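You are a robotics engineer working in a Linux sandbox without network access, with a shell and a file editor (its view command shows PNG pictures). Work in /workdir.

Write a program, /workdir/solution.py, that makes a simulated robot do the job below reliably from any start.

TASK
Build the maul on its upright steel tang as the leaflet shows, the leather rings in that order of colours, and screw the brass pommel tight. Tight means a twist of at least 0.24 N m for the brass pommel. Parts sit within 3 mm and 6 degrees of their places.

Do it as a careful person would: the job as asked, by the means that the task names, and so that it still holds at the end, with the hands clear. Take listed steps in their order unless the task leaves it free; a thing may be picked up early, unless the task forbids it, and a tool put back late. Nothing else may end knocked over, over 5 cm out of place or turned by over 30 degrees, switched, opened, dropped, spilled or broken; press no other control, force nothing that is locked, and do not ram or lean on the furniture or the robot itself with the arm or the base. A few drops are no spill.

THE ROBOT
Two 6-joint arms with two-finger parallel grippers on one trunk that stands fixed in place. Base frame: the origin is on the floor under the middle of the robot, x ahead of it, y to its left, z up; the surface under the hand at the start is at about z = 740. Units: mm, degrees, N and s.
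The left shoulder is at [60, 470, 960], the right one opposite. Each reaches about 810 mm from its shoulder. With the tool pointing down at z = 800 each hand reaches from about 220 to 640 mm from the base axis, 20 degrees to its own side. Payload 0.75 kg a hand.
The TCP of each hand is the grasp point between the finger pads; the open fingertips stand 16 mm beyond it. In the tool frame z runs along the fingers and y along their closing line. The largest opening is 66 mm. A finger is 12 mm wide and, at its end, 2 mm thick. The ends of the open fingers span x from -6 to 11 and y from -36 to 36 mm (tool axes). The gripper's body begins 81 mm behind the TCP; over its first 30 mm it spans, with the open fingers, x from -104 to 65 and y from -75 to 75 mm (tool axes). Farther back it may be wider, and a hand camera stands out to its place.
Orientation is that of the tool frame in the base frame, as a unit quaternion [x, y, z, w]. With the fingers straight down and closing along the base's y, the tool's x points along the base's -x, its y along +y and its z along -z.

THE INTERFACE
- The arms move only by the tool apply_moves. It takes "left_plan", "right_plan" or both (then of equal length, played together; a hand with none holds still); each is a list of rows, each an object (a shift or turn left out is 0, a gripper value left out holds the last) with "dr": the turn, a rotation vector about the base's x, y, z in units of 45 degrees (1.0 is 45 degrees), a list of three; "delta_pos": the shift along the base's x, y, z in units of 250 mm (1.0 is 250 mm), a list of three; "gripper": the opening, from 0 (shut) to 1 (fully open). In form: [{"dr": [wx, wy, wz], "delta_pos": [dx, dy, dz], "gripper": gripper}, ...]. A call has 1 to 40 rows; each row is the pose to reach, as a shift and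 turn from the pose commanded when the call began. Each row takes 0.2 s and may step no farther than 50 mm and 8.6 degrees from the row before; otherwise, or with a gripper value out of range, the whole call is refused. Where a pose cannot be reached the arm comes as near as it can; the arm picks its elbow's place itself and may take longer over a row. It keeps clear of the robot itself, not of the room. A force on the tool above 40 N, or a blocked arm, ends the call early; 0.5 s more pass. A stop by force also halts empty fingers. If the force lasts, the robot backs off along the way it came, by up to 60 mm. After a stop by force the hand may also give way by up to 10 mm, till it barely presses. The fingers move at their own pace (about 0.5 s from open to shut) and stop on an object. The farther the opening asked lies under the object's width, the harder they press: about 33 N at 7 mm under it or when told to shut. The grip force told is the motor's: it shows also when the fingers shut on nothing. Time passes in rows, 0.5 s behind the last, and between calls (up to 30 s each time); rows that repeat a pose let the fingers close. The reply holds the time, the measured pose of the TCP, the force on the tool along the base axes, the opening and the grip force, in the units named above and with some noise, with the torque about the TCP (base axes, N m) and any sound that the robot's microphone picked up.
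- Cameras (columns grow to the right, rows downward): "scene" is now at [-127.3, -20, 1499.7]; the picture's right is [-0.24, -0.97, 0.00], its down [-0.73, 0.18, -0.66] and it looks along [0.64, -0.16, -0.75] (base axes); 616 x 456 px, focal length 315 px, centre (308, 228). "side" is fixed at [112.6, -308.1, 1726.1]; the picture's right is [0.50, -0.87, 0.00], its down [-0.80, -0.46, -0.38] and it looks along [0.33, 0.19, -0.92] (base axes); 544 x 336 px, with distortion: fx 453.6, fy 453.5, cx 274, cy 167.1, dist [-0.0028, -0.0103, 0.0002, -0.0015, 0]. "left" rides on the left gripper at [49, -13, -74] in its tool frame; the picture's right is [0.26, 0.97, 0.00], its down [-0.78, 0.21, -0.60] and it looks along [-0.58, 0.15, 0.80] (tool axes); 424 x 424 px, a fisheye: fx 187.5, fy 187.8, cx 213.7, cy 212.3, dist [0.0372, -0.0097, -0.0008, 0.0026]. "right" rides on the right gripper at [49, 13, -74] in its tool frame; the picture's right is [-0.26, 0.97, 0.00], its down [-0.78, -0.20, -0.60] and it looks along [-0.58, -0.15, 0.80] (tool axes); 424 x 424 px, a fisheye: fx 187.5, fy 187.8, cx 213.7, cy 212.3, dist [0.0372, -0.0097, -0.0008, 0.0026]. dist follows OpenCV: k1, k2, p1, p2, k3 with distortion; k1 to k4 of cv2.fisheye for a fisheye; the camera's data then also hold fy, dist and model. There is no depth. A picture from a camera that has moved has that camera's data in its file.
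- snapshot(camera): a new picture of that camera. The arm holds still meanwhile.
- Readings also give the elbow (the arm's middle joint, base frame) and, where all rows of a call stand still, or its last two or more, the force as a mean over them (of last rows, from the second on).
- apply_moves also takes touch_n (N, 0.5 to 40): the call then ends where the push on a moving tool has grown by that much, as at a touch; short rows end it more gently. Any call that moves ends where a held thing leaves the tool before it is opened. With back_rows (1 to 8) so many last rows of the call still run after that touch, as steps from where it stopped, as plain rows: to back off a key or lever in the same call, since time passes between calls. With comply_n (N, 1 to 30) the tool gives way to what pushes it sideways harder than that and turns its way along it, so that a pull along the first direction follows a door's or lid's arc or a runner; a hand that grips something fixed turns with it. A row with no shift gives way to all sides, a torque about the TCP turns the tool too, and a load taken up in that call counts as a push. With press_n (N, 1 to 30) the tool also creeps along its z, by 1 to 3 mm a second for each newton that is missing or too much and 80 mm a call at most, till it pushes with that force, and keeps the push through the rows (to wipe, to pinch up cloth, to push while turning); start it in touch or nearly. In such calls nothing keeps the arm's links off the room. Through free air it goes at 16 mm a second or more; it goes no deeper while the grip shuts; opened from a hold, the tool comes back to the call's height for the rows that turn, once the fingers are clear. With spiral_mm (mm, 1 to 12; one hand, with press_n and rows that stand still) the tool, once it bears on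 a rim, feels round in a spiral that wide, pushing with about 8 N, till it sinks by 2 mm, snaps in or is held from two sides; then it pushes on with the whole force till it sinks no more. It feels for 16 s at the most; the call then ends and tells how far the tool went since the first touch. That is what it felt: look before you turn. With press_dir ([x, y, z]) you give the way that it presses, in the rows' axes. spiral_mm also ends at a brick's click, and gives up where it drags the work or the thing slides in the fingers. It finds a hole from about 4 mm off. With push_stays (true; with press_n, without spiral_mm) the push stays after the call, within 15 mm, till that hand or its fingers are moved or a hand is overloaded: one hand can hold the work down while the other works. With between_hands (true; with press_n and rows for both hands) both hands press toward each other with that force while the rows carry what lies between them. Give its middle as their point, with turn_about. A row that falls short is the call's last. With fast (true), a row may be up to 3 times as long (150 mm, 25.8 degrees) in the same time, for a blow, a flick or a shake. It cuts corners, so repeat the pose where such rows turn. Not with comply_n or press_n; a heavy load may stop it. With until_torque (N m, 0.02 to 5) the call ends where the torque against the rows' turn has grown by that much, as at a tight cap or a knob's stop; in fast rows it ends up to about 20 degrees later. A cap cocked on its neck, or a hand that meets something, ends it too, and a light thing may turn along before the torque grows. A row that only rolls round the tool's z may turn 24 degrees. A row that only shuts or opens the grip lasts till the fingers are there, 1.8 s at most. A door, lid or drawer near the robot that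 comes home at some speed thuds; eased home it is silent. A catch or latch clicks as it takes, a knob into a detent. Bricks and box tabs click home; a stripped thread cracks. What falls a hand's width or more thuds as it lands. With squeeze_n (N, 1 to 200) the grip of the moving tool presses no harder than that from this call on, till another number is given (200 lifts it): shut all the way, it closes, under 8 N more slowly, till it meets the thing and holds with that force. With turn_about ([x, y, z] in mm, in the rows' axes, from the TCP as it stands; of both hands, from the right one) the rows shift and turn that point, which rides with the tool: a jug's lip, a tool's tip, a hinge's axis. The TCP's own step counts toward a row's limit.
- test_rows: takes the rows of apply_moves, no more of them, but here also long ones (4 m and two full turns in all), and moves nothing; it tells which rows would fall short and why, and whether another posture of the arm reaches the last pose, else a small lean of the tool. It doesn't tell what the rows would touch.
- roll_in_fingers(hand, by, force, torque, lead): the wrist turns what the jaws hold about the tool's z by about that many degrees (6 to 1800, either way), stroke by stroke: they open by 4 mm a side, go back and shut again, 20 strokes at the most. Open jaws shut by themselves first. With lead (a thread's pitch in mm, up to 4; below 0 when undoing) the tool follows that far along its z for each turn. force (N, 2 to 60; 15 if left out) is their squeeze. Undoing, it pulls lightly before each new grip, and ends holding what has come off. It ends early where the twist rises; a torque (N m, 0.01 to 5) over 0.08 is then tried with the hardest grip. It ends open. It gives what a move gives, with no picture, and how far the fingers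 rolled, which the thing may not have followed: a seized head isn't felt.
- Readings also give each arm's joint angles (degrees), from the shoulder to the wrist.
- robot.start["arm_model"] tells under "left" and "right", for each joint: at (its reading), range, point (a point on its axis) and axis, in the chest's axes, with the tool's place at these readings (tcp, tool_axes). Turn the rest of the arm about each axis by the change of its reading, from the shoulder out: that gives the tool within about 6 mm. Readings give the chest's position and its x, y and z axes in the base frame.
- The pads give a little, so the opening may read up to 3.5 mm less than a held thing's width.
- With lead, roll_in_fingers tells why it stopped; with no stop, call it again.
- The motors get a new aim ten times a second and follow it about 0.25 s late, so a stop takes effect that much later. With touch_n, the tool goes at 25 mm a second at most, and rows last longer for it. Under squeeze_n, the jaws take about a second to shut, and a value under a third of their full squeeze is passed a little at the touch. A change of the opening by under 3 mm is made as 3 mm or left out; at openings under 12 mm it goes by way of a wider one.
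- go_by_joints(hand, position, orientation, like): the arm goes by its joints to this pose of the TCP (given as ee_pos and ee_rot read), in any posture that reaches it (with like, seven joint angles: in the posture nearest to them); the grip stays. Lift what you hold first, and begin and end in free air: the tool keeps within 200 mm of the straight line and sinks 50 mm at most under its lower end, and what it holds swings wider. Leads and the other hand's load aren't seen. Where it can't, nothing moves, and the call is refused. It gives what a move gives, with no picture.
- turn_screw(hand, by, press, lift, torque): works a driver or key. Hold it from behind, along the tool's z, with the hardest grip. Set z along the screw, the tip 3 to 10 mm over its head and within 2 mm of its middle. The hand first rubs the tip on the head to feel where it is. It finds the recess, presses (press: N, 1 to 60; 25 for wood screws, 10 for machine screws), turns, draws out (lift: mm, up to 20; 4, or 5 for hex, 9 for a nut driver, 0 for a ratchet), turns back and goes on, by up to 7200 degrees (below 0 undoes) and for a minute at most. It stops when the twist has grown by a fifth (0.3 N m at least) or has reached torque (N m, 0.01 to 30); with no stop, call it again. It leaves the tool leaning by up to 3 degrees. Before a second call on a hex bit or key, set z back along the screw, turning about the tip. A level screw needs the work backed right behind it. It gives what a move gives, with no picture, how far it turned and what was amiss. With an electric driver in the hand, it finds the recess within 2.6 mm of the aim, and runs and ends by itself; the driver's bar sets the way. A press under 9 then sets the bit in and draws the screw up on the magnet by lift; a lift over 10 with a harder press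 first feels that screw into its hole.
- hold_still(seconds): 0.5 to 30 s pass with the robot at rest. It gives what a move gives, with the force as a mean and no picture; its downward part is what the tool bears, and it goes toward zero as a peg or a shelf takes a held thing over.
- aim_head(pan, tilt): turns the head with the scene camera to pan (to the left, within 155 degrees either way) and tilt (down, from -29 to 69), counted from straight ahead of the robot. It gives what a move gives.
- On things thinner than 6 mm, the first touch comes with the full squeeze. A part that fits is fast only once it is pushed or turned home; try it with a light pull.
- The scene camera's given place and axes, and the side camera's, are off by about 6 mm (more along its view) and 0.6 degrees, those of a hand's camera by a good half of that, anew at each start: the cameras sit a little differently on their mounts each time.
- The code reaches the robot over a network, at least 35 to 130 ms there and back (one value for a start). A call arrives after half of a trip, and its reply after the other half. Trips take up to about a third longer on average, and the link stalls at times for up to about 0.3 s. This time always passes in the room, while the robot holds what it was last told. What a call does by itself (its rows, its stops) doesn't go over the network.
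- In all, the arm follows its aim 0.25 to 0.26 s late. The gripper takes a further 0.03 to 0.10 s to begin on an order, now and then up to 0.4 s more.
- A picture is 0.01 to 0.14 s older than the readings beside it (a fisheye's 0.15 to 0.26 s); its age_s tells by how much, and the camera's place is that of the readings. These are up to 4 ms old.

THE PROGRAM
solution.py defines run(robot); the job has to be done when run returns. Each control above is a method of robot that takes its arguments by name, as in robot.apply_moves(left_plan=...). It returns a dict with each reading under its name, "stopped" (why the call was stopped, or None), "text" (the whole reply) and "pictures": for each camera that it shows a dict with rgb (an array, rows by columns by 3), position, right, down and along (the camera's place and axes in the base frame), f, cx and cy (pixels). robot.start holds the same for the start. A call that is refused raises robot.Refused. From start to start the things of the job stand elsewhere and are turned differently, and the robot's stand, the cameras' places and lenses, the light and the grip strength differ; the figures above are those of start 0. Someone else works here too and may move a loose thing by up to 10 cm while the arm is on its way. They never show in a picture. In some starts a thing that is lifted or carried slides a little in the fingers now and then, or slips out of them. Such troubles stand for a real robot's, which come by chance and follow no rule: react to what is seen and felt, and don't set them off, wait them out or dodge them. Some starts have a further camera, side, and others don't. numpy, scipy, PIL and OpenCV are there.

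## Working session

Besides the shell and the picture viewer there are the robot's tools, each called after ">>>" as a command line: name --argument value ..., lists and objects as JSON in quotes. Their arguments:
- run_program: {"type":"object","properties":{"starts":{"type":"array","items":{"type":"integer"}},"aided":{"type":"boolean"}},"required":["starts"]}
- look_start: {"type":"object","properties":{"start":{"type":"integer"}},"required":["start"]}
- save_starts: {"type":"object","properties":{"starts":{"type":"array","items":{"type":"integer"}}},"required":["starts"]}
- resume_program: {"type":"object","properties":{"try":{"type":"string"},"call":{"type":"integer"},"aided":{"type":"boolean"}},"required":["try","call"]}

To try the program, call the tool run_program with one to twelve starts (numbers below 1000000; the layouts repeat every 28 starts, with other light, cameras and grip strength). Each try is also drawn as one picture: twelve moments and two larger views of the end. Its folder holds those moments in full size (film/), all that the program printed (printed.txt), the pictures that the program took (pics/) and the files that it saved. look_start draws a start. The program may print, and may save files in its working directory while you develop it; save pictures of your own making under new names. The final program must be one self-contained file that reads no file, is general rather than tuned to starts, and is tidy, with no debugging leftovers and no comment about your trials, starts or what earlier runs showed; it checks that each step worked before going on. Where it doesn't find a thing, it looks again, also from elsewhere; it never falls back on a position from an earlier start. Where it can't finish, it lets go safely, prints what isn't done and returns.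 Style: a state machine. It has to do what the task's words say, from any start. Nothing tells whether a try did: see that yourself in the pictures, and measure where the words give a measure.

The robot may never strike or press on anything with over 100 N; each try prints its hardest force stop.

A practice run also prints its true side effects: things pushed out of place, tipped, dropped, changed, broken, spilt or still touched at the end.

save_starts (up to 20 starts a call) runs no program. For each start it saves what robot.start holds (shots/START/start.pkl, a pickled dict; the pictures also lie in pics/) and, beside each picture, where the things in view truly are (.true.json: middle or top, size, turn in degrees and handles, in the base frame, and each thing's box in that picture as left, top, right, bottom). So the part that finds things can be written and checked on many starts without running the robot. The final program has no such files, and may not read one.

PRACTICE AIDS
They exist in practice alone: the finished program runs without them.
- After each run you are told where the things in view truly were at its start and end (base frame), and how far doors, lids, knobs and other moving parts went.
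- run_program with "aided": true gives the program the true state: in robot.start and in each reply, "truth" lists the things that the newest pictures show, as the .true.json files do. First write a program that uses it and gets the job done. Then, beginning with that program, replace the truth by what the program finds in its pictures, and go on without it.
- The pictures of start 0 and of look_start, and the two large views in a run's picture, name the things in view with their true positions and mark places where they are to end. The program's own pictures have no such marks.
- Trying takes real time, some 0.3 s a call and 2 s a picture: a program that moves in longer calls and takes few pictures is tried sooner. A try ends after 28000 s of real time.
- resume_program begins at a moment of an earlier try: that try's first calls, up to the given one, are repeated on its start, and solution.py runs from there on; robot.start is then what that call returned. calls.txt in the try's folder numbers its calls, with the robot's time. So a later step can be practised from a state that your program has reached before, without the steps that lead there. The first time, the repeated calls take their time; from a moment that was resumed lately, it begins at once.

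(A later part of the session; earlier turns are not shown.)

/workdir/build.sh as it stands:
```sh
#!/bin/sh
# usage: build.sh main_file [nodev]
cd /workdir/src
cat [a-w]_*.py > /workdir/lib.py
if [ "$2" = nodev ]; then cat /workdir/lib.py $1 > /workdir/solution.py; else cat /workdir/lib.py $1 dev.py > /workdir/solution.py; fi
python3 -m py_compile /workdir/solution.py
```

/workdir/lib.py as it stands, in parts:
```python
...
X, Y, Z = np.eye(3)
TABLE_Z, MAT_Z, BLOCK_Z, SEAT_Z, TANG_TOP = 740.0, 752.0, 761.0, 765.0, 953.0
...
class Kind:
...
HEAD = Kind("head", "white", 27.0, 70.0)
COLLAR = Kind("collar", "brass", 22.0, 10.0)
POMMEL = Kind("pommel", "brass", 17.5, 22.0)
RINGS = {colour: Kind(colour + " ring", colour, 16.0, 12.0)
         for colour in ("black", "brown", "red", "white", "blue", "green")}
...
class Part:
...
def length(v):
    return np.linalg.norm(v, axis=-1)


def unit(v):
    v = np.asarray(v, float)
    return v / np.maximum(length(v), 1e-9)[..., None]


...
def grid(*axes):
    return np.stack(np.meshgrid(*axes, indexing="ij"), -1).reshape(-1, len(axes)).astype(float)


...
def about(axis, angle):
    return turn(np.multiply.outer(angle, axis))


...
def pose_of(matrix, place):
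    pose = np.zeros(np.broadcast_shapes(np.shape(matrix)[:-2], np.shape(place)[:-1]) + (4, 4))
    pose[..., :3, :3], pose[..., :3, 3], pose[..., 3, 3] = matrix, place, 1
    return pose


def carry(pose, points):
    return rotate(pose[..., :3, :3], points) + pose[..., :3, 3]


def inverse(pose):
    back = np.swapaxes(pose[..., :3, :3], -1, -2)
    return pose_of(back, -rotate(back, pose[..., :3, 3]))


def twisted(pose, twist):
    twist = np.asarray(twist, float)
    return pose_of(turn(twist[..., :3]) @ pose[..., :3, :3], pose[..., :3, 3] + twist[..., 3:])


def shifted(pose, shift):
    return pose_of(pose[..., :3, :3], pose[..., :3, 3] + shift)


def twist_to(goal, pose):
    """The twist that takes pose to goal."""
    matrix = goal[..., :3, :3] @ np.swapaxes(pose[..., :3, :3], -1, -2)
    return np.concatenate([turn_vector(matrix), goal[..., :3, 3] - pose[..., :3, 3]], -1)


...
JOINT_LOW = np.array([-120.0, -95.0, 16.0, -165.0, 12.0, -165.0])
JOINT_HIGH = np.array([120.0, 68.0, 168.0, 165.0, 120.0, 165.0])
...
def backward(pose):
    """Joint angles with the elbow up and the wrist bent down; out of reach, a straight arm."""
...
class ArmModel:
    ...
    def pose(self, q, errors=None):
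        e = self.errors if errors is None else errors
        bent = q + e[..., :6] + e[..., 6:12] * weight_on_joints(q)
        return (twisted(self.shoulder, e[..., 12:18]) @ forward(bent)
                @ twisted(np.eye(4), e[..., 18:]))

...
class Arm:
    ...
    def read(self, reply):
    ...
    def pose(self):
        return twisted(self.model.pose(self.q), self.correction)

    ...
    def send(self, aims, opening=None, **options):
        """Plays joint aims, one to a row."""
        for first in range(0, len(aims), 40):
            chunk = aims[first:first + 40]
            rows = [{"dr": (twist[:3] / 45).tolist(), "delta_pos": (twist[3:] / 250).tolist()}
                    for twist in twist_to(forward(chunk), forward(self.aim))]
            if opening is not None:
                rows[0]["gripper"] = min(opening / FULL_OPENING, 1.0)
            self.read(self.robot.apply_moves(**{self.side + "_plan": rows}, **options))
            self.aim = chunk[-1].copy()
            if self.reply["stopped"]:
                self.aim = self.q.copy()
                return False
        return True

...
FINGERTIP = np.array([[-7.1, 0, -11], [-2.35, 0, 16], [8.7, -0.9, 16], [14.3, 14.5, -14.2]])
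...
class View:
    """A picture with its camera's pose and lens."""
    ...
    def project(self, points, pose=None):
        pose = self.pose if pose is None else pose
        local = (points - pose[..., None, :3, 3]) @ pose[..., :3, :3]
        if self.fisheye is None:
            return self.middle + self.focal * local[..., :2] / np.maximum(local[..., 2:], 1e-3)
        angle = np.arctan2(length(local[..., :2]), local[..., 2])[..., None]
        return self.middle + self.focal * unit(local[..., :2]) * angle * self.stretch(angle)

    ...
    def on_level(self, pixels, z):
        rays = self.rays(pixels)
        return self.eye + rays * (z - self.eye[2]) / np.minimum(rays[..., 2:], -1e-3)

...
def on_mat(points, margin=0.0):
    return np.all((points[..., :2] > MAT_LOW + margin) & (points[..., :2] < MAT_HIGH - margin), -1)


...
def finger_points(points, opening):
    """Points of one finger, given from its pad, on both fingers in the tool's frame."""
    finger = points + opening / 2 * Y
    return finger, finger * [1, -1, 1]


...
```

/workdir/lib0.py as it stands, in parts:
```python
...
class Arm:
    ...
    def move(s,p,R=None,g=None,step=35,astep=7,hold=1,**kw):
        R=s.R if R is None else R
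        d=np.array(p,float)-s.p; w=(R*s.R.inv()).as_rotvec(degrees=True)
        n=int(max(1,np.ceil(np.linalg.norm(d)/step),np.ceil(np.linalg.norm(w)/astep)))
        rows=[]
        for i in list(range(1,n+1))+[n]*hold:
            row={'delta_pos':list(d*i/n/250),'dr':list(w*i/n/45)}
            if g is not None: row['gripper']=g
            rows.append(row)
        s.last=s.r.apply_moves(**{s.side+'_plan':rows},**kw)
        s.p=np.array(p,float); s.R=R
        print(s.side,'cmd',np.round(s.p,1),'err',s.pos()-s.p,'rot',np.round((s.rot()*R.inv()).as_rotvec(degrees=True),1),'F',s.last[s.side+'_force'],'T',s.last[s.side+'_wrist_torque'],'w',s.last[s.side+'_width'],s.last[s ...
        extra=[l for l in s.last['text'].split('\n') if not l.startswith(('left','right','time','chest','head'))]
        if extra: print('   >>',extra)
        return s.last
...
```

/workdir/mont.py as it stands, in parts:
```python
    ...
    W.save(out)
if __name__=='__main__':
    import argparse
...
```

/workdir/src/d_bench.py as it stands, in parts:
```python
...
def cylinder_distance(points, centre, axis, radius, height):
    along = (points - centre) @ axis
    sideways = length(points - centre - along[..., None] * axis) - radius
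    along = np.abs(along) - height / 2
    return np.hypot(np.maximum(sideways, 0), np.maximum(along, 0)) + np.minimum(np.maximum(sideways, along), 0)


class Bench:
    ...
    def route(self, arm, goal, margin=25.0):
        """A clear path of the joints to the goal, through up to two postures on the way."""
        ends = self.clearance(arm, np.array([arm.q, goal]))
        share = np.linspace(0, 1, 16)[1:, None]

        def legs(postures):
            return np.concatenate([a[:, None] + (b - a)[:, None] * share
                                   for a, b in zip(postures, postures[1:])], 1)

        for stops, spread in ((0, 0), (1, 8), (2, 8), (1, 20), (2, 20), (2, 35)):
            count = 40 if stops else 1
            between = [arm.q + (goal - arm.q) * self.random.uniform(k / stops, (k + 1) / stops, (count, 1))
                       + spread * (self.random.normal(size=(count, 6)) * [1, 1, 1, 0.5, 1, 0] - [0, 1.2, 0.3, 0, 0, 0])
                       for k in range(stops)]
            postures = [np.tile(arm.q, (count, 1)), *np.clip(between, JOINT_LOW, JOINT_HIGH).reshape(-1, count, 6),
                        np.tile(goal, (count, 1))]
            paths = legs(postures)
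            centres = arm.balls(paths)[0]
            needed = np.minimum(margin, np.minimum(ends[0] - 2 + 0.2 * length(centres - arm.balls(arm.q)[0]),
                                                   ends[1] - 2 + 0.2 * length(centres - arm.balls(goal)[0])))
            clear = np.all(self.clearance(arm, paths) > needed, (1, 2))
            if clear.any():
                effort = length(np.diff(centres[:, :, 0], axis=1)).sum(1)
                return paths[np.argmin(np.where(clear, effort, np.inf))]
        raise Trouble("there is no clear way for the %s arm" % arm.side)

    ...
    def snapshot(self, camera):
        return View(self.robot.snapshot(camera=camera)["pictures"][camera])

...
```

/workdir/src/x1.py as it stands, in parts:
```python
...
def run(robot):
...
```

```bash
cd /workdir; python3 - <<'E'
import re
p='src/d_bench.py'; s=open(p).read()
s=s.replace("*np.clip(between, JOINT_LOW, JOINT_HIGH).reshape(-1, count, 6),\n                        np.tile(goal, (count, 1))]","*(np.clip(q, JOINT_LOW, JOINT_HIGH) for q in between),\n                        np.tile(goal, (count, 1))]")
open(p,'w').write(s)
E
cat > fake.py <<'E'
"""Kinematic stand-in with a crude ray-cast picture, only to catch Python errors and test planning."""
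import pickle,json,glob,numpy as np,lib
from lib import *
COL=dict(black=(30,30,30),brown=(85,55,40),red=(140,42,42),white=(215,210,190),brass=(170,135,50),blue=(42,58,95),green=(50,85,60))
def truth_parts(s):
    s%=28
    al={(t['name'],tuple(t['centre'])):t for f in glob.glob(f'/workdir/shots/{s}/pics/*.true.json') for t in json.load(open(f))['things']}
    tang=np.array([c for (n,c) in al if n=='maul tang'][0])*[1,1,0]
    full=max((json.load(open(f))['things'] for f in glob.glob(f'/workdir/shots/{s}/pics/*.true.json')),key=lambda L:sum('leather' in t['name'] for t in L))
    rings=[tuple(t['centre']) for t in full if 'leather' in t['name']]; assert len(rings)==8
    names='black brown brown white red white brown black'.split(); out=[]
    for (n,c),t in al.items():
        k={'maul head':HEAD,'brass collar':COLLAR,'brass pommel':POMMEL}.get(n)
        if 'leather' in n: k=RINGS[names[rings.index(c)]]
        if 'spare' in n: k=RINGS['green' if c[1]>tang[1] else 'blue']
        if k: p=np.array(c)-tang; out.append(Part(k,p,about(Y,t['tilt']*np.sign(p[0]))@Z))
    return tang,out
class Fake:
    class Refused(Exception): pass
    def __init__(s,n):
        s.start=pickle.load(open(f'/workdir/shots/{n}/start.pkl','rb')); s.tang,s.parts=truth_parts(n); s.t=0
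        s.T={k:pose_of(Rotation.from_quat(s.start[k+'_ee_rot']).as_matrix(),s.start[k+'_ee_pos']) for k in ('left','right')}
        s.w={k:66. for k in s.T}; s.mount={k:inverse(s.T[k])@View(s.start['pictures'][k]).pose for k in s.T}; s.head=View(s.start['pictures']['scene']).pose; s.held={}
    def reply(s):
        r=dict(s.start,stopped=None,text='',pictures={},time=s.t)
        for k,T in s.T.items():
            r[k+'_ee_pos']=T[:3,3].tolist(); r[k+'_ee_rot']=Rotation.from_matrix(T[:3,:3]).as_quat().tolist(); r[k+'_width']=s.w[k]
            sg=1 if k=='right' else -1
            r[k+'_joint angles']=np.insert(backward(shifted(T,[-60,470*sg,-960]))*[sg,1,1,sg,1,sg],2,0).tolist()
        return r
    def apply_moves(s,left_plan=None,right_plan=None,**kw):
        for k,pl in (('left',left_plan),('right',right_plan)):
            if not pl: continue
            assert len(pl)<=40; T0=s.T[k]; s.t+=.2*len(pl)+.5
            for row in pl:
                T=twisted(T0,np.r_[np.array(row.get('dr',[0,0,0]))*45,np.array(row.get('delta_pos',[0,0,0]))*250]); d=twist_to(T,s.T[k])
                assert length(d[:3])<8.6 and length(d[3:])<50,d
                s.T[k]=T
                if k in s.held: p,c,a=s.held[k]; p.centre=carry(T,c)-s.tang; p.axis=T[:3,:3]@a
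                if 'gripper' in row:
                    assert 0<=row['gripper']<=1
                    w=row['gripper']*66
                    if k in s.held and w>s.w[k]:
                        p=s.held.pop(k)[0]; p.axis=Z.copy()
                        if length(p.centre[:2])>6: p.centre[2]=MAT_Z+p.kind.height/2
                    for p in s.parts:
                        if k not in s.held and cylinder_distance(carry(T,[3,0,8])-s.tang,p.centre,p.axis,p.kind.radius,p.kind.height)<2 and w<2*p.kind.radius:
                            s.held[k]=(p,carry(inverse(T),p.centre+s.tang),T[:3,:3].T@p.axis)
                    s.w[k]=2*s.held[k][0].kind.radius-1.5 if k in s.held else w
        return s.reply()
    def go_by_joints(s,hand,position,orientation,like=None):
        s.T[hand]=pose_of(Rotation.from_quat(orientation).as_matrix(),position); return s.reply()
    def hold_still(s,seconds): return s.reply()
    def aim_head(s,pan,tilt):
        s.head=pose_of(about(Z,pan)@about(Y,tilt)@np.array([[0,0,1],[-1,0,0],[0,-1,0.]]),s.head[:3,3]); return s.reply()
    def snapshot(s,camera):
        p=dict(s.start['pictures'][camera]); T=s.head if camera=='scene' else s.T[camera]@s.mount[camera]
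        p.update(position=T[:3,3],right=T[:3,0],down=T[:3,1],along=T[:3,2]); v=View(p); v.pose=shifted(v.pose,-s.tang)
        px=np.stack(np.indices(v.free.shape)[::-1],-1).astype(float); P=v.on_level(px,MAT_Z); im=np.zeros(P.shape,np.uint8); im[:]=(70,52,40)
        im[on_mat(P)]=(68,100,82)
        def hull(pts,c):
            if ((pts-v.eye)@v.pose[:3,2]).min()>5: cv2.fillConvexPoly(im,cv2.convexHull((v.project(pts)*16).astype(np.int32)),c,cv2.LINE_8,4)
        hull(grid((-45,45),(-45,45),(752,761)),(170,127,78))
        for q in sorted(s.parts+[Part(Kind('t','steel',5,192),857*Z,Z)],key=lambda q:-length(q.centre-v.eye)):
            e=unit(np.cross(q.axis,[.3,.9,.1])); c=about(q.axis,np.arange(0,360,10))@e*q.kind.radius
            hull(q.centre+np.vstack([c+q.axis*q.kind.height/2,c-q.axis*q.kind.height/2]),COL.get(q.kind.colour,(150,150,155)))
        if camera!='scene':
            for f in finger_points(np.vstack([FINGERTIP]),s.w[camera]): hull(carry(s.T[camera],f)-s.tang,(20,20,20))
        p['rgb']=cv2.GaussianBlur(im,(0,0),.7); return dict(stopped=None,text='',pictures={camera:p})
if __name__=='__main__':
    import sys,os,solution; os.chdir('/tmp')
    for n in sys.argv[1:]: solution.run(Fake(int(n)))
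E
./build.sh x1.py; time python3 fake.py 2 | cut -c1-200
```

```text
board [562.5 -79.8] 0.0 [-0.2  0.4 -0.1  2.8  3.5  4.1] 254
left 129 med 0.11 [ 0.  -0.   0.  -0.1 -0.  -0.1] [-0.4  0.9 -0.6  0.6  0.6 -0.6]
left 158 med 0.11 [ 0.  -0.2 -0.  -1.2 -0.1 -0.7] [-0.   0.  -0.  -0.6  0.   0.6]
left 147 med 0.11 [-0.  -0.1 -0.  -0.8 -0.1 -0.2] [ 0.4 -0.9  0.6  0.  -0.6 -0. ]
mount [ 0.4 -0.1 -1.3]
left 98 med 0.09 [-0.   0.1  0.   0.4 -0.1  0.6] [-0.4 -0.   0.   0.6 -0.  -0.6]
left 168 med 0.13 [-0.   0.1 -0.   0.5  0.4  0.4] [ 0.   0.9 -0.  -0.   0.   0. ]
left 122 med 0.14 [-0.  -0.  -0.1 -0.5  0.5  0.4] [ 0.4  0.  -0.6 -0.   0.6  0.6]
[-0.1 -0.7  0.3 -0.   0.1 -0.   0.   0.3 -0.1 -0.2 -0.   0.   0.2  0.  -0.  -2.5 -1.7 -3.9 -0.  -0.  -0.  -0.3 -0.   0.3]
right 123 med 0.10 [ 0.  -0.1  0.  -0.3 -0.2 -0.3] [ 0.   0.9 -0.6 -0.6 -0.   0. ]
right 155 med 0.11 [-0.  -0.2  0.  -1.1 -0.  -0.7] [ 0.  -0.  -0.   0.6  0.  -0.6]
right 147 med 0.09 [ 0.  -0.   0.  -0.1  0.   0. ] [-0.4 -0.9  0.6  0.  -0.   0. ]
mount [ 0.4  0.1 -1.3]
right 97 med 0.08 [ 0.   0.1 -0.   0.3  0.1  0.6] [ 0.4 -0.  -0.  -0.6  0.   0.6]
right 181 med 0.13 [ 0.   0.1  0.   0.4 -0.1  0.3] [ 0.  0. -0.  0.  0. -0.]
right 122 med 0.12 [ 0.  -0.   0.  -0.4 -0.4  0.4] [-0.4  0.9 -0.6 -0.   0.6  0. ]
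[-0.  -0.8  0.4  0.1  0.  -0.1  0.   0.3  0.1 -0.1 -0.2  0.  -0.1  0.  -0.  -1.5 -1.5 -3.   0.  -0.  -0.  -0.3  0.1  0.3]
[-0.7  3.3  1.5] [ 0.7 -3.3 -1.5] [-0.7  3.3  1.5] corr [-0.  -0.   0.  -0.6 -0.1  0.5] 100
[ 1.   1.2 -6.3] [-1.1 -0.9  6.3] [ 1.2  0.9 -6.3] corr [ 0.  -0.  -0.  -0.7 -0.5  0.4] 99
[ 1.  -3.3  6.6] [-0.9  3.4 -6.6] [ 1.  -3.3  6.6] corr [-0.   0.   0.  -0.6 -0.4  0.6] 98
[ 1.2  0.9 -6.2] [-1.2 -0.9  6.2] [ 1.2  0.9 -6.2] corr [-0.  -0.  -0.  -0.5  0.   0.4] 101
[-0.3 -0.3  9.1] [ 0.4  0.4 -9.1] [-0.3 -0.3  9.1] corr [-0.   0.  -0.  -0.5 -0.   0.4] 106
[-2.5  1.9 -3. ] [ 2.6 -1.9  3. ] [-2.5  1.9 -3. ] corr [-0.  -0.  -0.1 -0.5 -0.3  0.2] 100
[ 2.  -2.5 -0. ] [-1.9  2.5  0. ] [ 2.  -2.5 -0. ] corr [-0.  -0.  -0.  -0.5 -0.1  0.4] 100
[-0.7  3.4 -6.4] [ 0.8 -3.3  6.4] [-0.7  3.4 -6.4] corr [-0.   0.  -0.  -0.4 -0.4  0.5] 99
[ 0.8 -3.3  6.4] [-0.8  3.4 -6.4] [ 0.8 -3.3  6.4] corr [-0.  -0.   0.  -0.4 -0.1  0.4] 100
[-0.7  3.4 -6.3] [ 0.8 -3.3  6.3] [-0.7  3.4 -6.3] corr [-0.  -0.  -0.1 -0.4  0.   0.3] 98
[ 0.8 -3.3  6.3] [-0.7  3.4 -6.3] [ 0.8 -3.3  6.3] corr [-0.  -0.  -0.  -0.4  0.1  0.3] 101
[ -2.4   2.1 -10.9] [ 2.6 -1.9 10.9] [ -2.4   2.1 -10.9] corr [-0.  -0.  -0.  -0.4 -0.2  0.4] 97
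[ 4.4 -0.5 15.3] [ -4.1   0.8 -15.5] [ 4.4 -0.5 15.3] corr [-0.   0.  -0.  -0.4 -0.2  0.4] 103
[ -4.1   0.9 -15.6] [ 4.4 -0.5 15.4] [ -4.1   0.9 -15.6] corr [ 0.  -0.  -0.  -0.4 -0.5  0.4] 95
gbj [-0. -0.  0.  0. -0. -0.] 103.10000000000005
calls 92 cpu 2
real	0m2.216s
user	0m2.322s
sys	0m0.102s
```

>>> run_program --starts '[0,7]' --aided true

```text
start 0: the program ran to its end; ended at 114 s after 92 calls; force stops 0; side effects: none; picture: runs/008_start0/film.png
truly, at the start (base frame, mm): maul head middle [513.0, 39.0, 787.0], turned -141.0 degrees; brass collar middle [554.0, -360.0, 757.0], turned 39.0 degrees; leather grip ring middle [441.0, 92.0, 758.0], turned -90.0 degrees; leather grip ring middle [385.0, -476.0, 758.0], turned -62.0 degrees; leather grip ring middle [351.0, -135.0, 758.0], turned 56.0 degrees; leather grip ring middle [337.0, -417.0, 758.0], turned -85.0 degrees; leather grip ring middle [492.0, -76.0, 758.0], turned -158.0 degrees; leather grip ring middle [283.0, -169.0, 758.0], turned -8.0 degrees; leather grip ring middle [352.0, 8.0, 758.0], turned 79.0 degrees; leather grip ring middle [294.0, -347.0, 758.0], turned 32.0 degrees; brass pommel middle [504.0, -282.0, 763.0], turned -66.0 degrees; maul tang middle [466.0, -178.0, 853.0], turned -90.0 degrees; spare grip ring middle [441.0, -308.0, 758.0], turned -90.0 degrees; maul board middle [431.0, -178.0, 750.0], turned -90.0 degrees; spare grip ring middle [441.0, -48.0, 758.0], turned -90.0 degrees; maul leaflet middle [741.0, -258.0, 873.0], turned -91.0 degrees
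truly, at the end (base frame, mm): maul head middle [513.0, 39.0, 787.0], turned -141.0 degrees; brass collar middle [554.0, -360.0, 757.0], turned 39.0 degrees; leather grip ring middle [441.0, 92.0, 758.0], turned -90.0 degrees; leather grip ring middle [385.0, -476.0, 758.0], turned -62.0 degrees; leather grip ring middle [351.0, -135.0, 758.0], turned 56.0 degrees; leather grip ring middle [337.0, -417.0, 758.0], turned -85.0 degrees; leather grip ring middle [492.0, -76.0, 758.0], turned -158.0 degrees; leather grip ring middle [283.0, -169.0, 758.0], turned -8.0 degrees; leather grip ring middle [352.0, 8.0, 758.0], turned 79.0 degrees; leather grip ring middle [294.0, -347.0, 758.0], turned 32.0 degrees; brass pommel middle [504.0, -282.0, 763.0], turned -66.0 degrees; spare grip ring middle [441.0, -308.0, 758.0], turned -90.0 degrees
med 0.09 [ 0.  -0.2 -0.  -1.7  0.3  0. ] [ 0.3  4.6 -8.4 -1.1  4.3  0.5]
left 167 med 0.10 [-0.1 -0.1  0.  -1.6 -0.3  0.1] [-0.1 -3.9  7.5 -0.1 -3.7  0.6]
mount [-4.  -3.2 -2.1]
left 95 med 0.08 [ 0.3  0.2  0.   0.5 -1.6  1.4] [-0.3 -0.6  1.   2.  -1.1 -1.3]
left 167 med 0.08 [ 0.   0.1 -0.   0.4  0.7 -0.3] [ 0.5 -0.5  0.9 -1.2 -1.2  1.5]
left 126 med 0.07 [ 0.1  0.1 -0.1 -0.5 -0.1  0.1] [-0.4  0.3 -0.3  0.3  0.9 -0.4]
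[ 0.6  0.2 -0.8 -0.5  2.3 -0.2  0.  -0.1  0.4  0.1  0.9  0.  -0.  -0.2  0.1  1.8  7.1 -2.2  0.3 -0.2 -0.  -0.2 -0.3  0. ]
right 138 med 0.06 [-0.   0.1 -0.   0.3  0.4  0.3] [-1.  -0.1  0.5  0.5 -0.1 -0.3]
right 160 med 0.07 [-0.  -0.   0.  -0.4 -0.2 -0.1] [-0.1  0.4  0.3  0.8  0.  -1. ]
right 154 med 0.07 [ 0.  -0.1  0.2 -0.5 -0.2 -0. ] [ 0.3  0.  -0.4  0.2  0.7  0.1]
mount [-0.6  1.6  2.6]
right 105 med 0.08 [-0.  -0.1  0.  -0.   0.3 -0.3] [ 0.2 -1.7  0.4 -1.1 -0.4 -0.1]
right 190 med 0.11 [ 0.  -0.  -0.1 -0.1 -0.3  0.1] [-0.4 -0.6  0.1  4.   0.1 -4.1]
right 121 med 0.06 [ 0.1 -0.   0.  -0.7 -0.5 -0.3] [ 0.4  1.6  0.5 -2.3 -0.8  2.3]
[ 0.6 -0.2 -0.3  0.7  1.  -0.5  0.   0.3  0.3  0.3  0.3  0.   0.1  0.   0.1  9.7 -0.4 -0.1 -0.1 -0.1 -0.  -0.   0.2 -0.2]
[2.4 0.3 4. ] [-0.1 -1.3  0.9] [ 0.9 -0.9 -0.4] corr [ 0.  -0.  -0.  -0.4 -0.3 -0.1] 108
[-1.6 -0.6 -3.2] [-0.8  3.   0.3] [ 0.2 -0.3  1.3] corr [ 0.1 -0.  -0.  -0.5 -0.4  0. ] 105
[2.2 0.2 0.6] [ 0.5 -2.8  0.2] [-2.3  0.3 -2.1] corr [ 0.1 -0.  -0.  -0.3  0.  -0.1] 101
[-1.1  1.8 -0.3] [ 0.2 -0.3 -0.6] [2.  0.9 1.7] corr [ 0.1 -0.1  0.  -0.1 -0.2  0.2] 108
[-3.2 -1.7 -3.9] [2.5 1.8 2.6] [0.  0.4 0.8] corr [ 0.1 -0.1 -0.1 -0.4 -0.2 -0.1] 106
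[ 2.5 -2.   0.8] [-2.3 -0.8 -2.1] [0.1 0.1 0. ] corr [-0.  -0.1 -0.1 -0.1 -0.2  0. ] 107
[-0.   3.2  3.3] [-0.4 -0.2  0.4] [-0.7 -0.1  0.2] corr [ 0.  -0.  -0.1 -0.2 -0.2 -0.1] 103
[ 1.6 -3.1 -1.4] [-0.4  1.4  0.3] [-0.1  0.5  0.5] corr [ 0.  -0.  -0.  -0.2 -0.1 -0.1] 104
[-2.9  0.3 -3.3] [1.3 0.7 1.7] [-0.2 -1.3 -0.7] corr [ 0.2  0.2  0.1 -0.9  0.3 -0.3] 104
[ 0.4 -0.4  2. ] [ 0.3 -0.4 -1. ] [0.7 0.8 0.5] corr [-0.  -0.1  0.  -0.1 -0.1  0.1] 107
[1.3 0.8 0.7] [-0.8  0.5 -0.2] [0.7 0.  0.9] corr [ 0.  -0.1  0.  -0.2  0.   0. ] 106
[ 2.1 -0.8  2.8] [-1.4 -0.7 -1. ] [-2.3  0.4 -1.2] corr [-0.  -0.1  0.  -0.1 -0.3 -0. ] 105
[ 0.9 -0.   0.6] [-0.1  0.4  0.1] [0.8 1.3 1.1] corr [-0.  -0.1  0.  -0.2 -0.2 -0.1] 107
[ 1.7 -1.6  0. ] [-0.1  0.1 -0.3] [-1.6 -1.  -2. ] corr [ 0.  -0.1 -0.  -0.1 -0.1  0.1] 103
gbj [-0.2  1.4  0.2 -0.1 -0.2  0.2] 110.0
calls 92 cpu 1

start 7: the program ran to its end; ended at 121 s after 92 calls; force stops 0; side effects: none; picture: runs/008_start7/film.png
truly, at the start (base frame, mm): maul head middle [655.0, 104.0, 787.0], turned 17.0 degrees; brass collar middle [685.0, -146.0, 757.0], turned -134.0 degrees; leather grip ring middle [591.0, 242.0, 758.0], turned -90.0 degrees; leather grip ring middle [516.0, -278.0, 758.0], turned -20.0 degrees; leather grip ring middle [481.0, 67.0, 758.0], turned 137.0 degrees; leather grip ring middle [617.0, -369.0, 758.0], turned 3.0 degrees; leather grip ring middle [597.0, 302.0, 758.0], turned -32.0 degrees; leather grip ring middle [467.0, 226.0, 758.0], turned -161.0 degrees; leather grip ring middle [420.0, 102.0, 755.0], turned -84.0 degrees; leather grip ring middle [446.0, -87.0, 758.0], turned 156.0 degrees; brass pommel middle [689.0, -343.0, 763.0], turned 51.0 degrees; spare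 grip ring middle [591.0, -158.0, 758.0], turned -90.0 degrees; maul tang middle [616.0, -28.0, 853.0], turned -90.0 degrees; maul board middle [581.0, -28.0, 750.0], turned -90.0 degrees; spare grip ring middle [591.0, 102.0, 758.0], turned -90.0 degrees
truly, at the end (base frame, mm): maul head middle [655.0, 104.0, 787.0], turned 17.0 degrees; brass collar middle [685.0, -146.0, 757.0], turned -134.0 degrees; leather grip ring middle [591.0, 242.0, 758.0], turned -90.0 degrees; leather grip ring middle [516.0, -278.0, 758.0], turned -20.0 degrees; leather grip ring middle [481.0, 67.0, 758.0], turned 137.0 degrees; leather grip ring middle [617.0, -369.0, 758.0], turned 3.0 degrees; leather grip ring middle [597.0, 302.0, 758.0], turned -32.0 degrees; leather grip ring middle [467.0, 226.0, 758.0], turned -161.0 degrees; leather grip ring middle [420.0, 102.0, 755.0], turned -84.0 degrees; leather grip ring middle [446.0, -87.0, 758.0], turned 156.0 degrees; brass pommel middle [689.0, -343.0, 763.0], turned 51.0 degrees
-0.3  0.   0.1 -0.5  2.3  1.2] [-0.1  1.3 -1.9 -0.8  1.4 -0.8]
left 160 med 0.13 [0.1 0.1 0.  0.7 0.  0.6] [ 0.2 -0.2  1.  -0.1 -0.6  0.9]
mount [ 3.6  1.8 -1.4]
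left 104 med 0.18 [ 0.3  0.1 -0.1  0.5 -1.2  1.1] [-0.2 -1.4  1.3  1.3 -1.8 -0.1]
left 189 med 0.11 [-0.   0.  -0.2  0.2  0.8  0.3] [ 0.1 -0.1 -0.  -1.2  0.4  1.6]
left 122 med 0.16 [ 0.   0.  -0.  -0.3  0.4 -0. ] [-0.1  0.4  0.3  0.2  0.  -0.6]
[-2.   0.4 -0.3  7.2 -0.4  0.2  0.  -0.3  0.4 -0.5 -0.2  0.   0.5 -0.2 -0.3  5.6  4.5 -0.7 -0.1  0.4  0.  -0.4 -0.9 -0.1]
right 127 med 0.08 [-0.5  0.5 -0.   2.   4.3  2.6] [ 0.3  0.1  1.  -0.1  0.   0.5]
right 176 med 0.35 [ 0.3  0.6  0.1  3.4 -2.5  2.4] [-0.   1.2 -1.6  0.3  0.8  0.1]
right 164 med 0.13 [-0.   0.2  0.   0.6 -1.1  0.5] [-0.1 -0.1  0.5  0.3  0.2 -0.1]
mount [ 1.9 -0.2  2.1]
right 110 med 0.09 [ 0.2 -0.1 -0.1 -0.5 -1.1  0.1] [-0.2 -1.7  1.7 -0.4 -1.9 -0.8]
right 175 med 0.16 [ 0.2 -0.1 -0.2 -0.  -1.5  0.4] [ 0.   0.  -0.2  4.7  0.1 -5.3]
right 127 med 0.36 [ 0.2 -0.2  0.  -0.2 -2.2  0.2] [ 0.1  0.6  0.1 -2.7  0.3  3.3]
[ 0.9 -1.7  1.3 -2.  -0.4  3.1  0.   1.1 -0.   0.2 -0.2  0.  -0.7  0.   0.1 13.4 10.3  1.   0.3  0.2  0.  -1.   0.2 -0.3]
[-1.5  1.9  0.9] [-1.4 -1.2  3.1] [0.1 1.3 4.4] corr [ 0.2 -0.2  0.1 -0.9 -1.5  0.7] 110
[ 0.4 -2.4 -1.4] [0.5 2.5 1.6] [-0.1  0.1 -0.7] corr [ 0.1 -0.1  0.  -0.8 -1.3  0.3] 110
[ 0.1  0.2 -7.5] [-0.   0.1 -1. ] [-0.1 -2.9  0.3] corr [ 0.1 -0.1  0.1 -0.4 -0.9  0.5] 102
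[-2.4  1.6  4.8] [ 0.5 -0.7 -0.2] [1.8 0.  1.1] corr [ 0.1  0.  -0.  -0.5 -0.8 -0.2] 114
[-0.3  0.3 -1. ] [-0.2  0.4 -0.9] [ 1.6 -1.1 -0.4] corr [ 0.  -0.   0.  -0.4 -0.9 -0.3] 115
[ 0.7  1.5 -3.4] [-1.5 -0.3 -1.5] [-0.8  1.   0.2] corr [ 0.1  0.1  0.1 -0.8 -0.8 -0. ] 112
[-0.1  1.4  2. ] [-0.8 -1.9  0.4] [-0.3  2.1  2.4] corr [ 0.2  0.1  0.1 -0.9 -0.3 -0.1] 108
[-0.3 -2.4  2.9] [-0.2  1.5  1.3] [ 0.1 -1.1 -1.3] corr [ 0.1 -0.   0.  -0.4 -0.7  0.1] 108
[-0.1  2.1 -2.1] [ 0.2 -1.6 -3.9] [2.4 1.3 2.4] corr [ 0.2 -0.2  0.  -0.  -0.3  0.7] 110
[-1.1  0.8  8.2] [0.9 0.8 4. ] [-0.2 -2.4 -2.3] corr [ 0.  -0.1  0.  -0.4 -0.5  0.1] 107
[-0.4  0.3 -1.3] [-0.1  2.6  0.5] [ 1.1 -1.1 -1.8] corr [ 0.   0.   0.1 -0.5 -0.5  0. ] 110
[ 0.6  1.3 -5.4] [-1.7  0.2 -2. ] [ 1.4 -0.5  2.5] corr [-0.   0.   0.  -0.5 -0.6 -0.1] 108
[-2.2 -0.9  6.3] [1.1 0.4 0.9] [-0.5  0.1 -0.8] corr [-0.1 -0.  -0.  -0.4 -0.6 -0.1] 109
[ 2.3 -0.3 -2.5] [ 0.4  0.5 -3.3] [-1.7  0.8 -0.4] corr [ 0.   0.   0.  -0.4 -0.4 -0.1] 108
gbj [ 0.1  2.1  0.3 -0.1 -0.2 -0. ] 114.6
calls 92 cpu 1
```

```bash
cd /workdir; cat > /tmp/s.py <<'E'
import sys,pickle; sys.path.insert(0,'/workdir')
from lib import *
np.set_printoptions(precision=2,suppress=True,linewidth=220,formatter={'float':lambda x:'%5.2f'%x})
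st,L=pickle.load(open(sys.argv[1],'rb'))
F=[k for a,t,k in L if a=='note' and t=='follow']
prev=None
for k in F[-30:]:
    q0,q1,side=k['last']
    if prev is not None: print('want',(q1-q0)[:5],'daim',(k['aim']-prev)[:5],'got',(k['q']-q0)[:5],'lead',(k['aim']-k['q'])[:5])
    prev=k['aim']
print(k['q'])
E
python3 /tmp/s.py runs/008_start7/log.pkl
```

```text
want [-0.14  0.11 -0.06  1.01  0.06] daim [-0.54  0.11 -0.06  1.61  0.06] got [-0.11 -0.01  0.03  1.74  0.14] lead [ 0.17 -0.59 -0.24 -2.47 -0.18]
want [-1.39  2.31 -5.70  0.83  3.33] daim [-1.39  2.31 -5.70  0.83  3.33] got [-1.44  1.97 -5.87  0.70  4.07] lead [ 0.22 -0.25 -0.07 -2.34 -0.92]
want [ 0.05  0.34  0.17  0.13 -0.74] daim [ 0.45  0.34  0.77  0.13 -1.34] got [-0.02  0.34  0.16  0.17 -1.28] lead [ 0.68 -0.25  0.55 -2.37 -0.98]
want [ 0.06  0.01  0.01 -0.04  0.54] daim [ 0.06  0.01  0.01 -0.61  1.14] got [ 0.12  0.03  0.00 -0.95  0.55] lead [ 0.62 -0.27  0.56 -2.03 -0.38]
want [ 0.52  5.07 -9.33  0.11  4.24] daim [ 0.52  5.07 -9.93 -0.24  4.24] got [ 0.54  5.28 -9.61 -0.46  4.91] lead [ 0.60 -0.48  0.23 -1.81 -1.05]
want [-0.02 -0.21  0.28  0.57 -0.68] daim [-0.18 -1.11  0.88  0.57 -1.28] got [ 0.01 -0.12  0.49  0.85 -1.61] lead [ 0.41 -1.47  0.62 -2.08 -0.72]
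want [-0.03 -0.09 -0.21 -0.28  0.94] daim [-0.24 -0.09 -0.81 -0.88  1.54] got [-0.10  0.05 -0.30 -0.70  1.51] lead [ 0.27 -1.62  0.11 -2.26 -0.69]
want [-0.86 -2.53  3.97  1.31 -2.05] daim [-0.86 -2.53  4.57  1.91 -2.65] got [-0.73 -2.07  3.74  1.42 -2.36] lead [ 0.15 -2.08  0.94 -1.77 -0.98]
want [-0.12 -0.46  0.23 -0.11  0.31] daim [-0.12 -0.46  0.23 -0.71  0.91] got [-0.20 -0.35  0.05 -0.28  0.86] lead [ 0.22 -2.19  1.12 -2.21 -0.92]
want [ 0.08 -0.11  0.18  0.17 -0.54] daim [ 0.48 -0.11  0.18  0.77 -1.14] got [ 0.09 -0.27  0.43  0.53 -1.11] lead [ 0.61 -2.04  0.87 -1.97 -0.95]
want [ 0.19  0.28 -0.06 -0.35  0.31] daim [ 0.19  1.18 -0.66 -0.95  0.91] got [ 0.18 -0.01  0.02 -1.07  0.65] lead [ 0.62 -0.84  0.19 -1.84 -0.69]
want [ 0.01  0.30 -0.08  0.72 -0.34] daim [ 0.01  0.30 -0.08  1.32 -0.94] got [ 0.06  0.07 -0.12  1.05 -0.70] lead [ 0.57 -0.62  0.23 -1.57 -0.93]
want [-0.05  0.23  0.04 -0.32  0.36] daim [-0.45  0.23  0.63 -0.92  0.96] got [ 0.03 -0.09  0.78 -0.55  0.52] lead [ 0.08 -0.30  0.08 -1.94 -0.49]
want [ 0.07 -0.64  0.60 -0.02 -0.31] daim [ 0.47 -1.54  1.36 -0.02 -0.91] got [-0.07 -0.13  1.05  0.17 -0.85] lead [ 0.62 -1.72  0.38 -2.13 -0.56]
want [ 0.14 -0.52 -0.45 -0.19  0.53] daim [ 0.14 -0.52 -1.05 -0.19  1.13] got [ 0.19 -0.32 -0.39 -0.48  1.00] lead [ 0.58 -1.92 -0.29 -1.85 -0.42]
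want [-0.05 -0.20 -0.06  0.29 -0.47] daim [-0.45 -0.20 -0.06  0.89 -1.07] got [-0.05 -0.13 -0.35  1.10 -0.81] lead [ 0.18 -1.98 -0.00 -2.06 -0.69]
want [ 0.03 -0.04  0.38 -0.73 -0.00] daim [ 0.33 -0.04  0.98 -1.33 -0.00] got [-0.05 -0.13  0.38 -0.56 -0.10] lead [ 0.56 -1.89  0.60 -2.83 -0.59]
want [ 0.08  0.09  0.00 -0.17  0.10] daim [ 0.10  0.99  0.00 -0.17  0.70] got [ 0.07 -0.07  0.20 -1.05  0.44] lead [ 0.59 -0.83  0.40 -1.95 -0.34]
want [ 0.01  0.16 -0.20  0.88 -0.35] daim [ 0.01  0.16 -0.80  1.48 -0.95] got [ 0.01 -0.02 -0.12  1.54 -0.43] lead [ 0.59 -0.64 -0.28 -2.02 -0.85]
want [-0.12  0.97 -1.65 -0.67  0.80] daim [-0.52  0.97 -1.65 -1.27  1.40] got [-0.19  0.40 -1.55 -0.62  1.02] lead [ 0.26 -0.08 -0.39 -2.67 -0.47]
want [ 0.07  0.57 -0.10 -0.05 -0.22] daim [ 0.47  0.57 -0.10 -0.05 -0.82] got [ 0.05  0.56 -0.24 -0.46 -0.58] lead [ 0.68 -0.07 -0.25 -2.25 -0.71]
want [ 0.02  0.00  0.14  0.41  0.36] daim [ 0.02  0.00  0.74  1.01  0.96] got [ 0.06  0.15  0.11  0.79  0.76] lead [ 0.65 -0.22  0.38 -2.03 -0.51]
want [ 0.04 -0.78  0.98 -0.35 -0.75] daim [ 0.04 -1.68  0.98 -0.95 -1.35] got [ 0.02  0.07  0.57 -0.48 -0.97] lead [ 0.67 -1.98  0.79 -2.51 -0.89]
want [ 0.03 -0.86  0.41  0.13  0.22] daim [ 0.03 -0.86  0.41  0.73  0.82] got [ 0.00 -0.83  0.31  0.42  0.77] lead [ 0.70 -2.00  0.89 -2.20 -0.84]
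want [ 0.03 -0.02  0.10 -0.29 -0.55] daim [ 0.03 -0.02  0.10 -0.89 -1.15] got [ 0.03 -0.11  0.22 -0.45 -0.85] lead [ 0.70 -1.91  0.76 -2.64 -1.14]
want [-0.49  0.60 -1.31  0.78  0.99] daim [-0.89  1.50 -1.91  1.38  1.59] got [-0.32  0.08 -0.82  0.60  0.92] lead [ 0.13 -0.49 -0.34 -1.87 -0.47]
want [-0.17  0.52 -0.50  0.17  0.07] daim [-0.17  0.52 -0.50  0.17  0.07] got [-0.21  0.09 -0.21  0.31 -0.15] lead [ 0.17 -0.06 -0.62 -2.01 -0.26]
want [ 0.04  0.43 -0.29 -0.14  0.21] daim [ 0.43  0.43 -0.29 -0.74  0.21] got [ 0.02  0.59 -0.60 -0.75  0.23] lead [ 0.58 -0.22 -0.32 -1.99 -0.28]
want [-50.23 -62.35 56.03 -2.66 39.24] daim [-47.52 -66.15 56.96 -2.74 44.06] got [-49.81 -62.78 56.60 -4.61 38.62] lead [-0.25 -0.69 -0.30 -0.04  0.34]
[-9.58 -27.47 111.44 -1.95 85.55  2.03]
```

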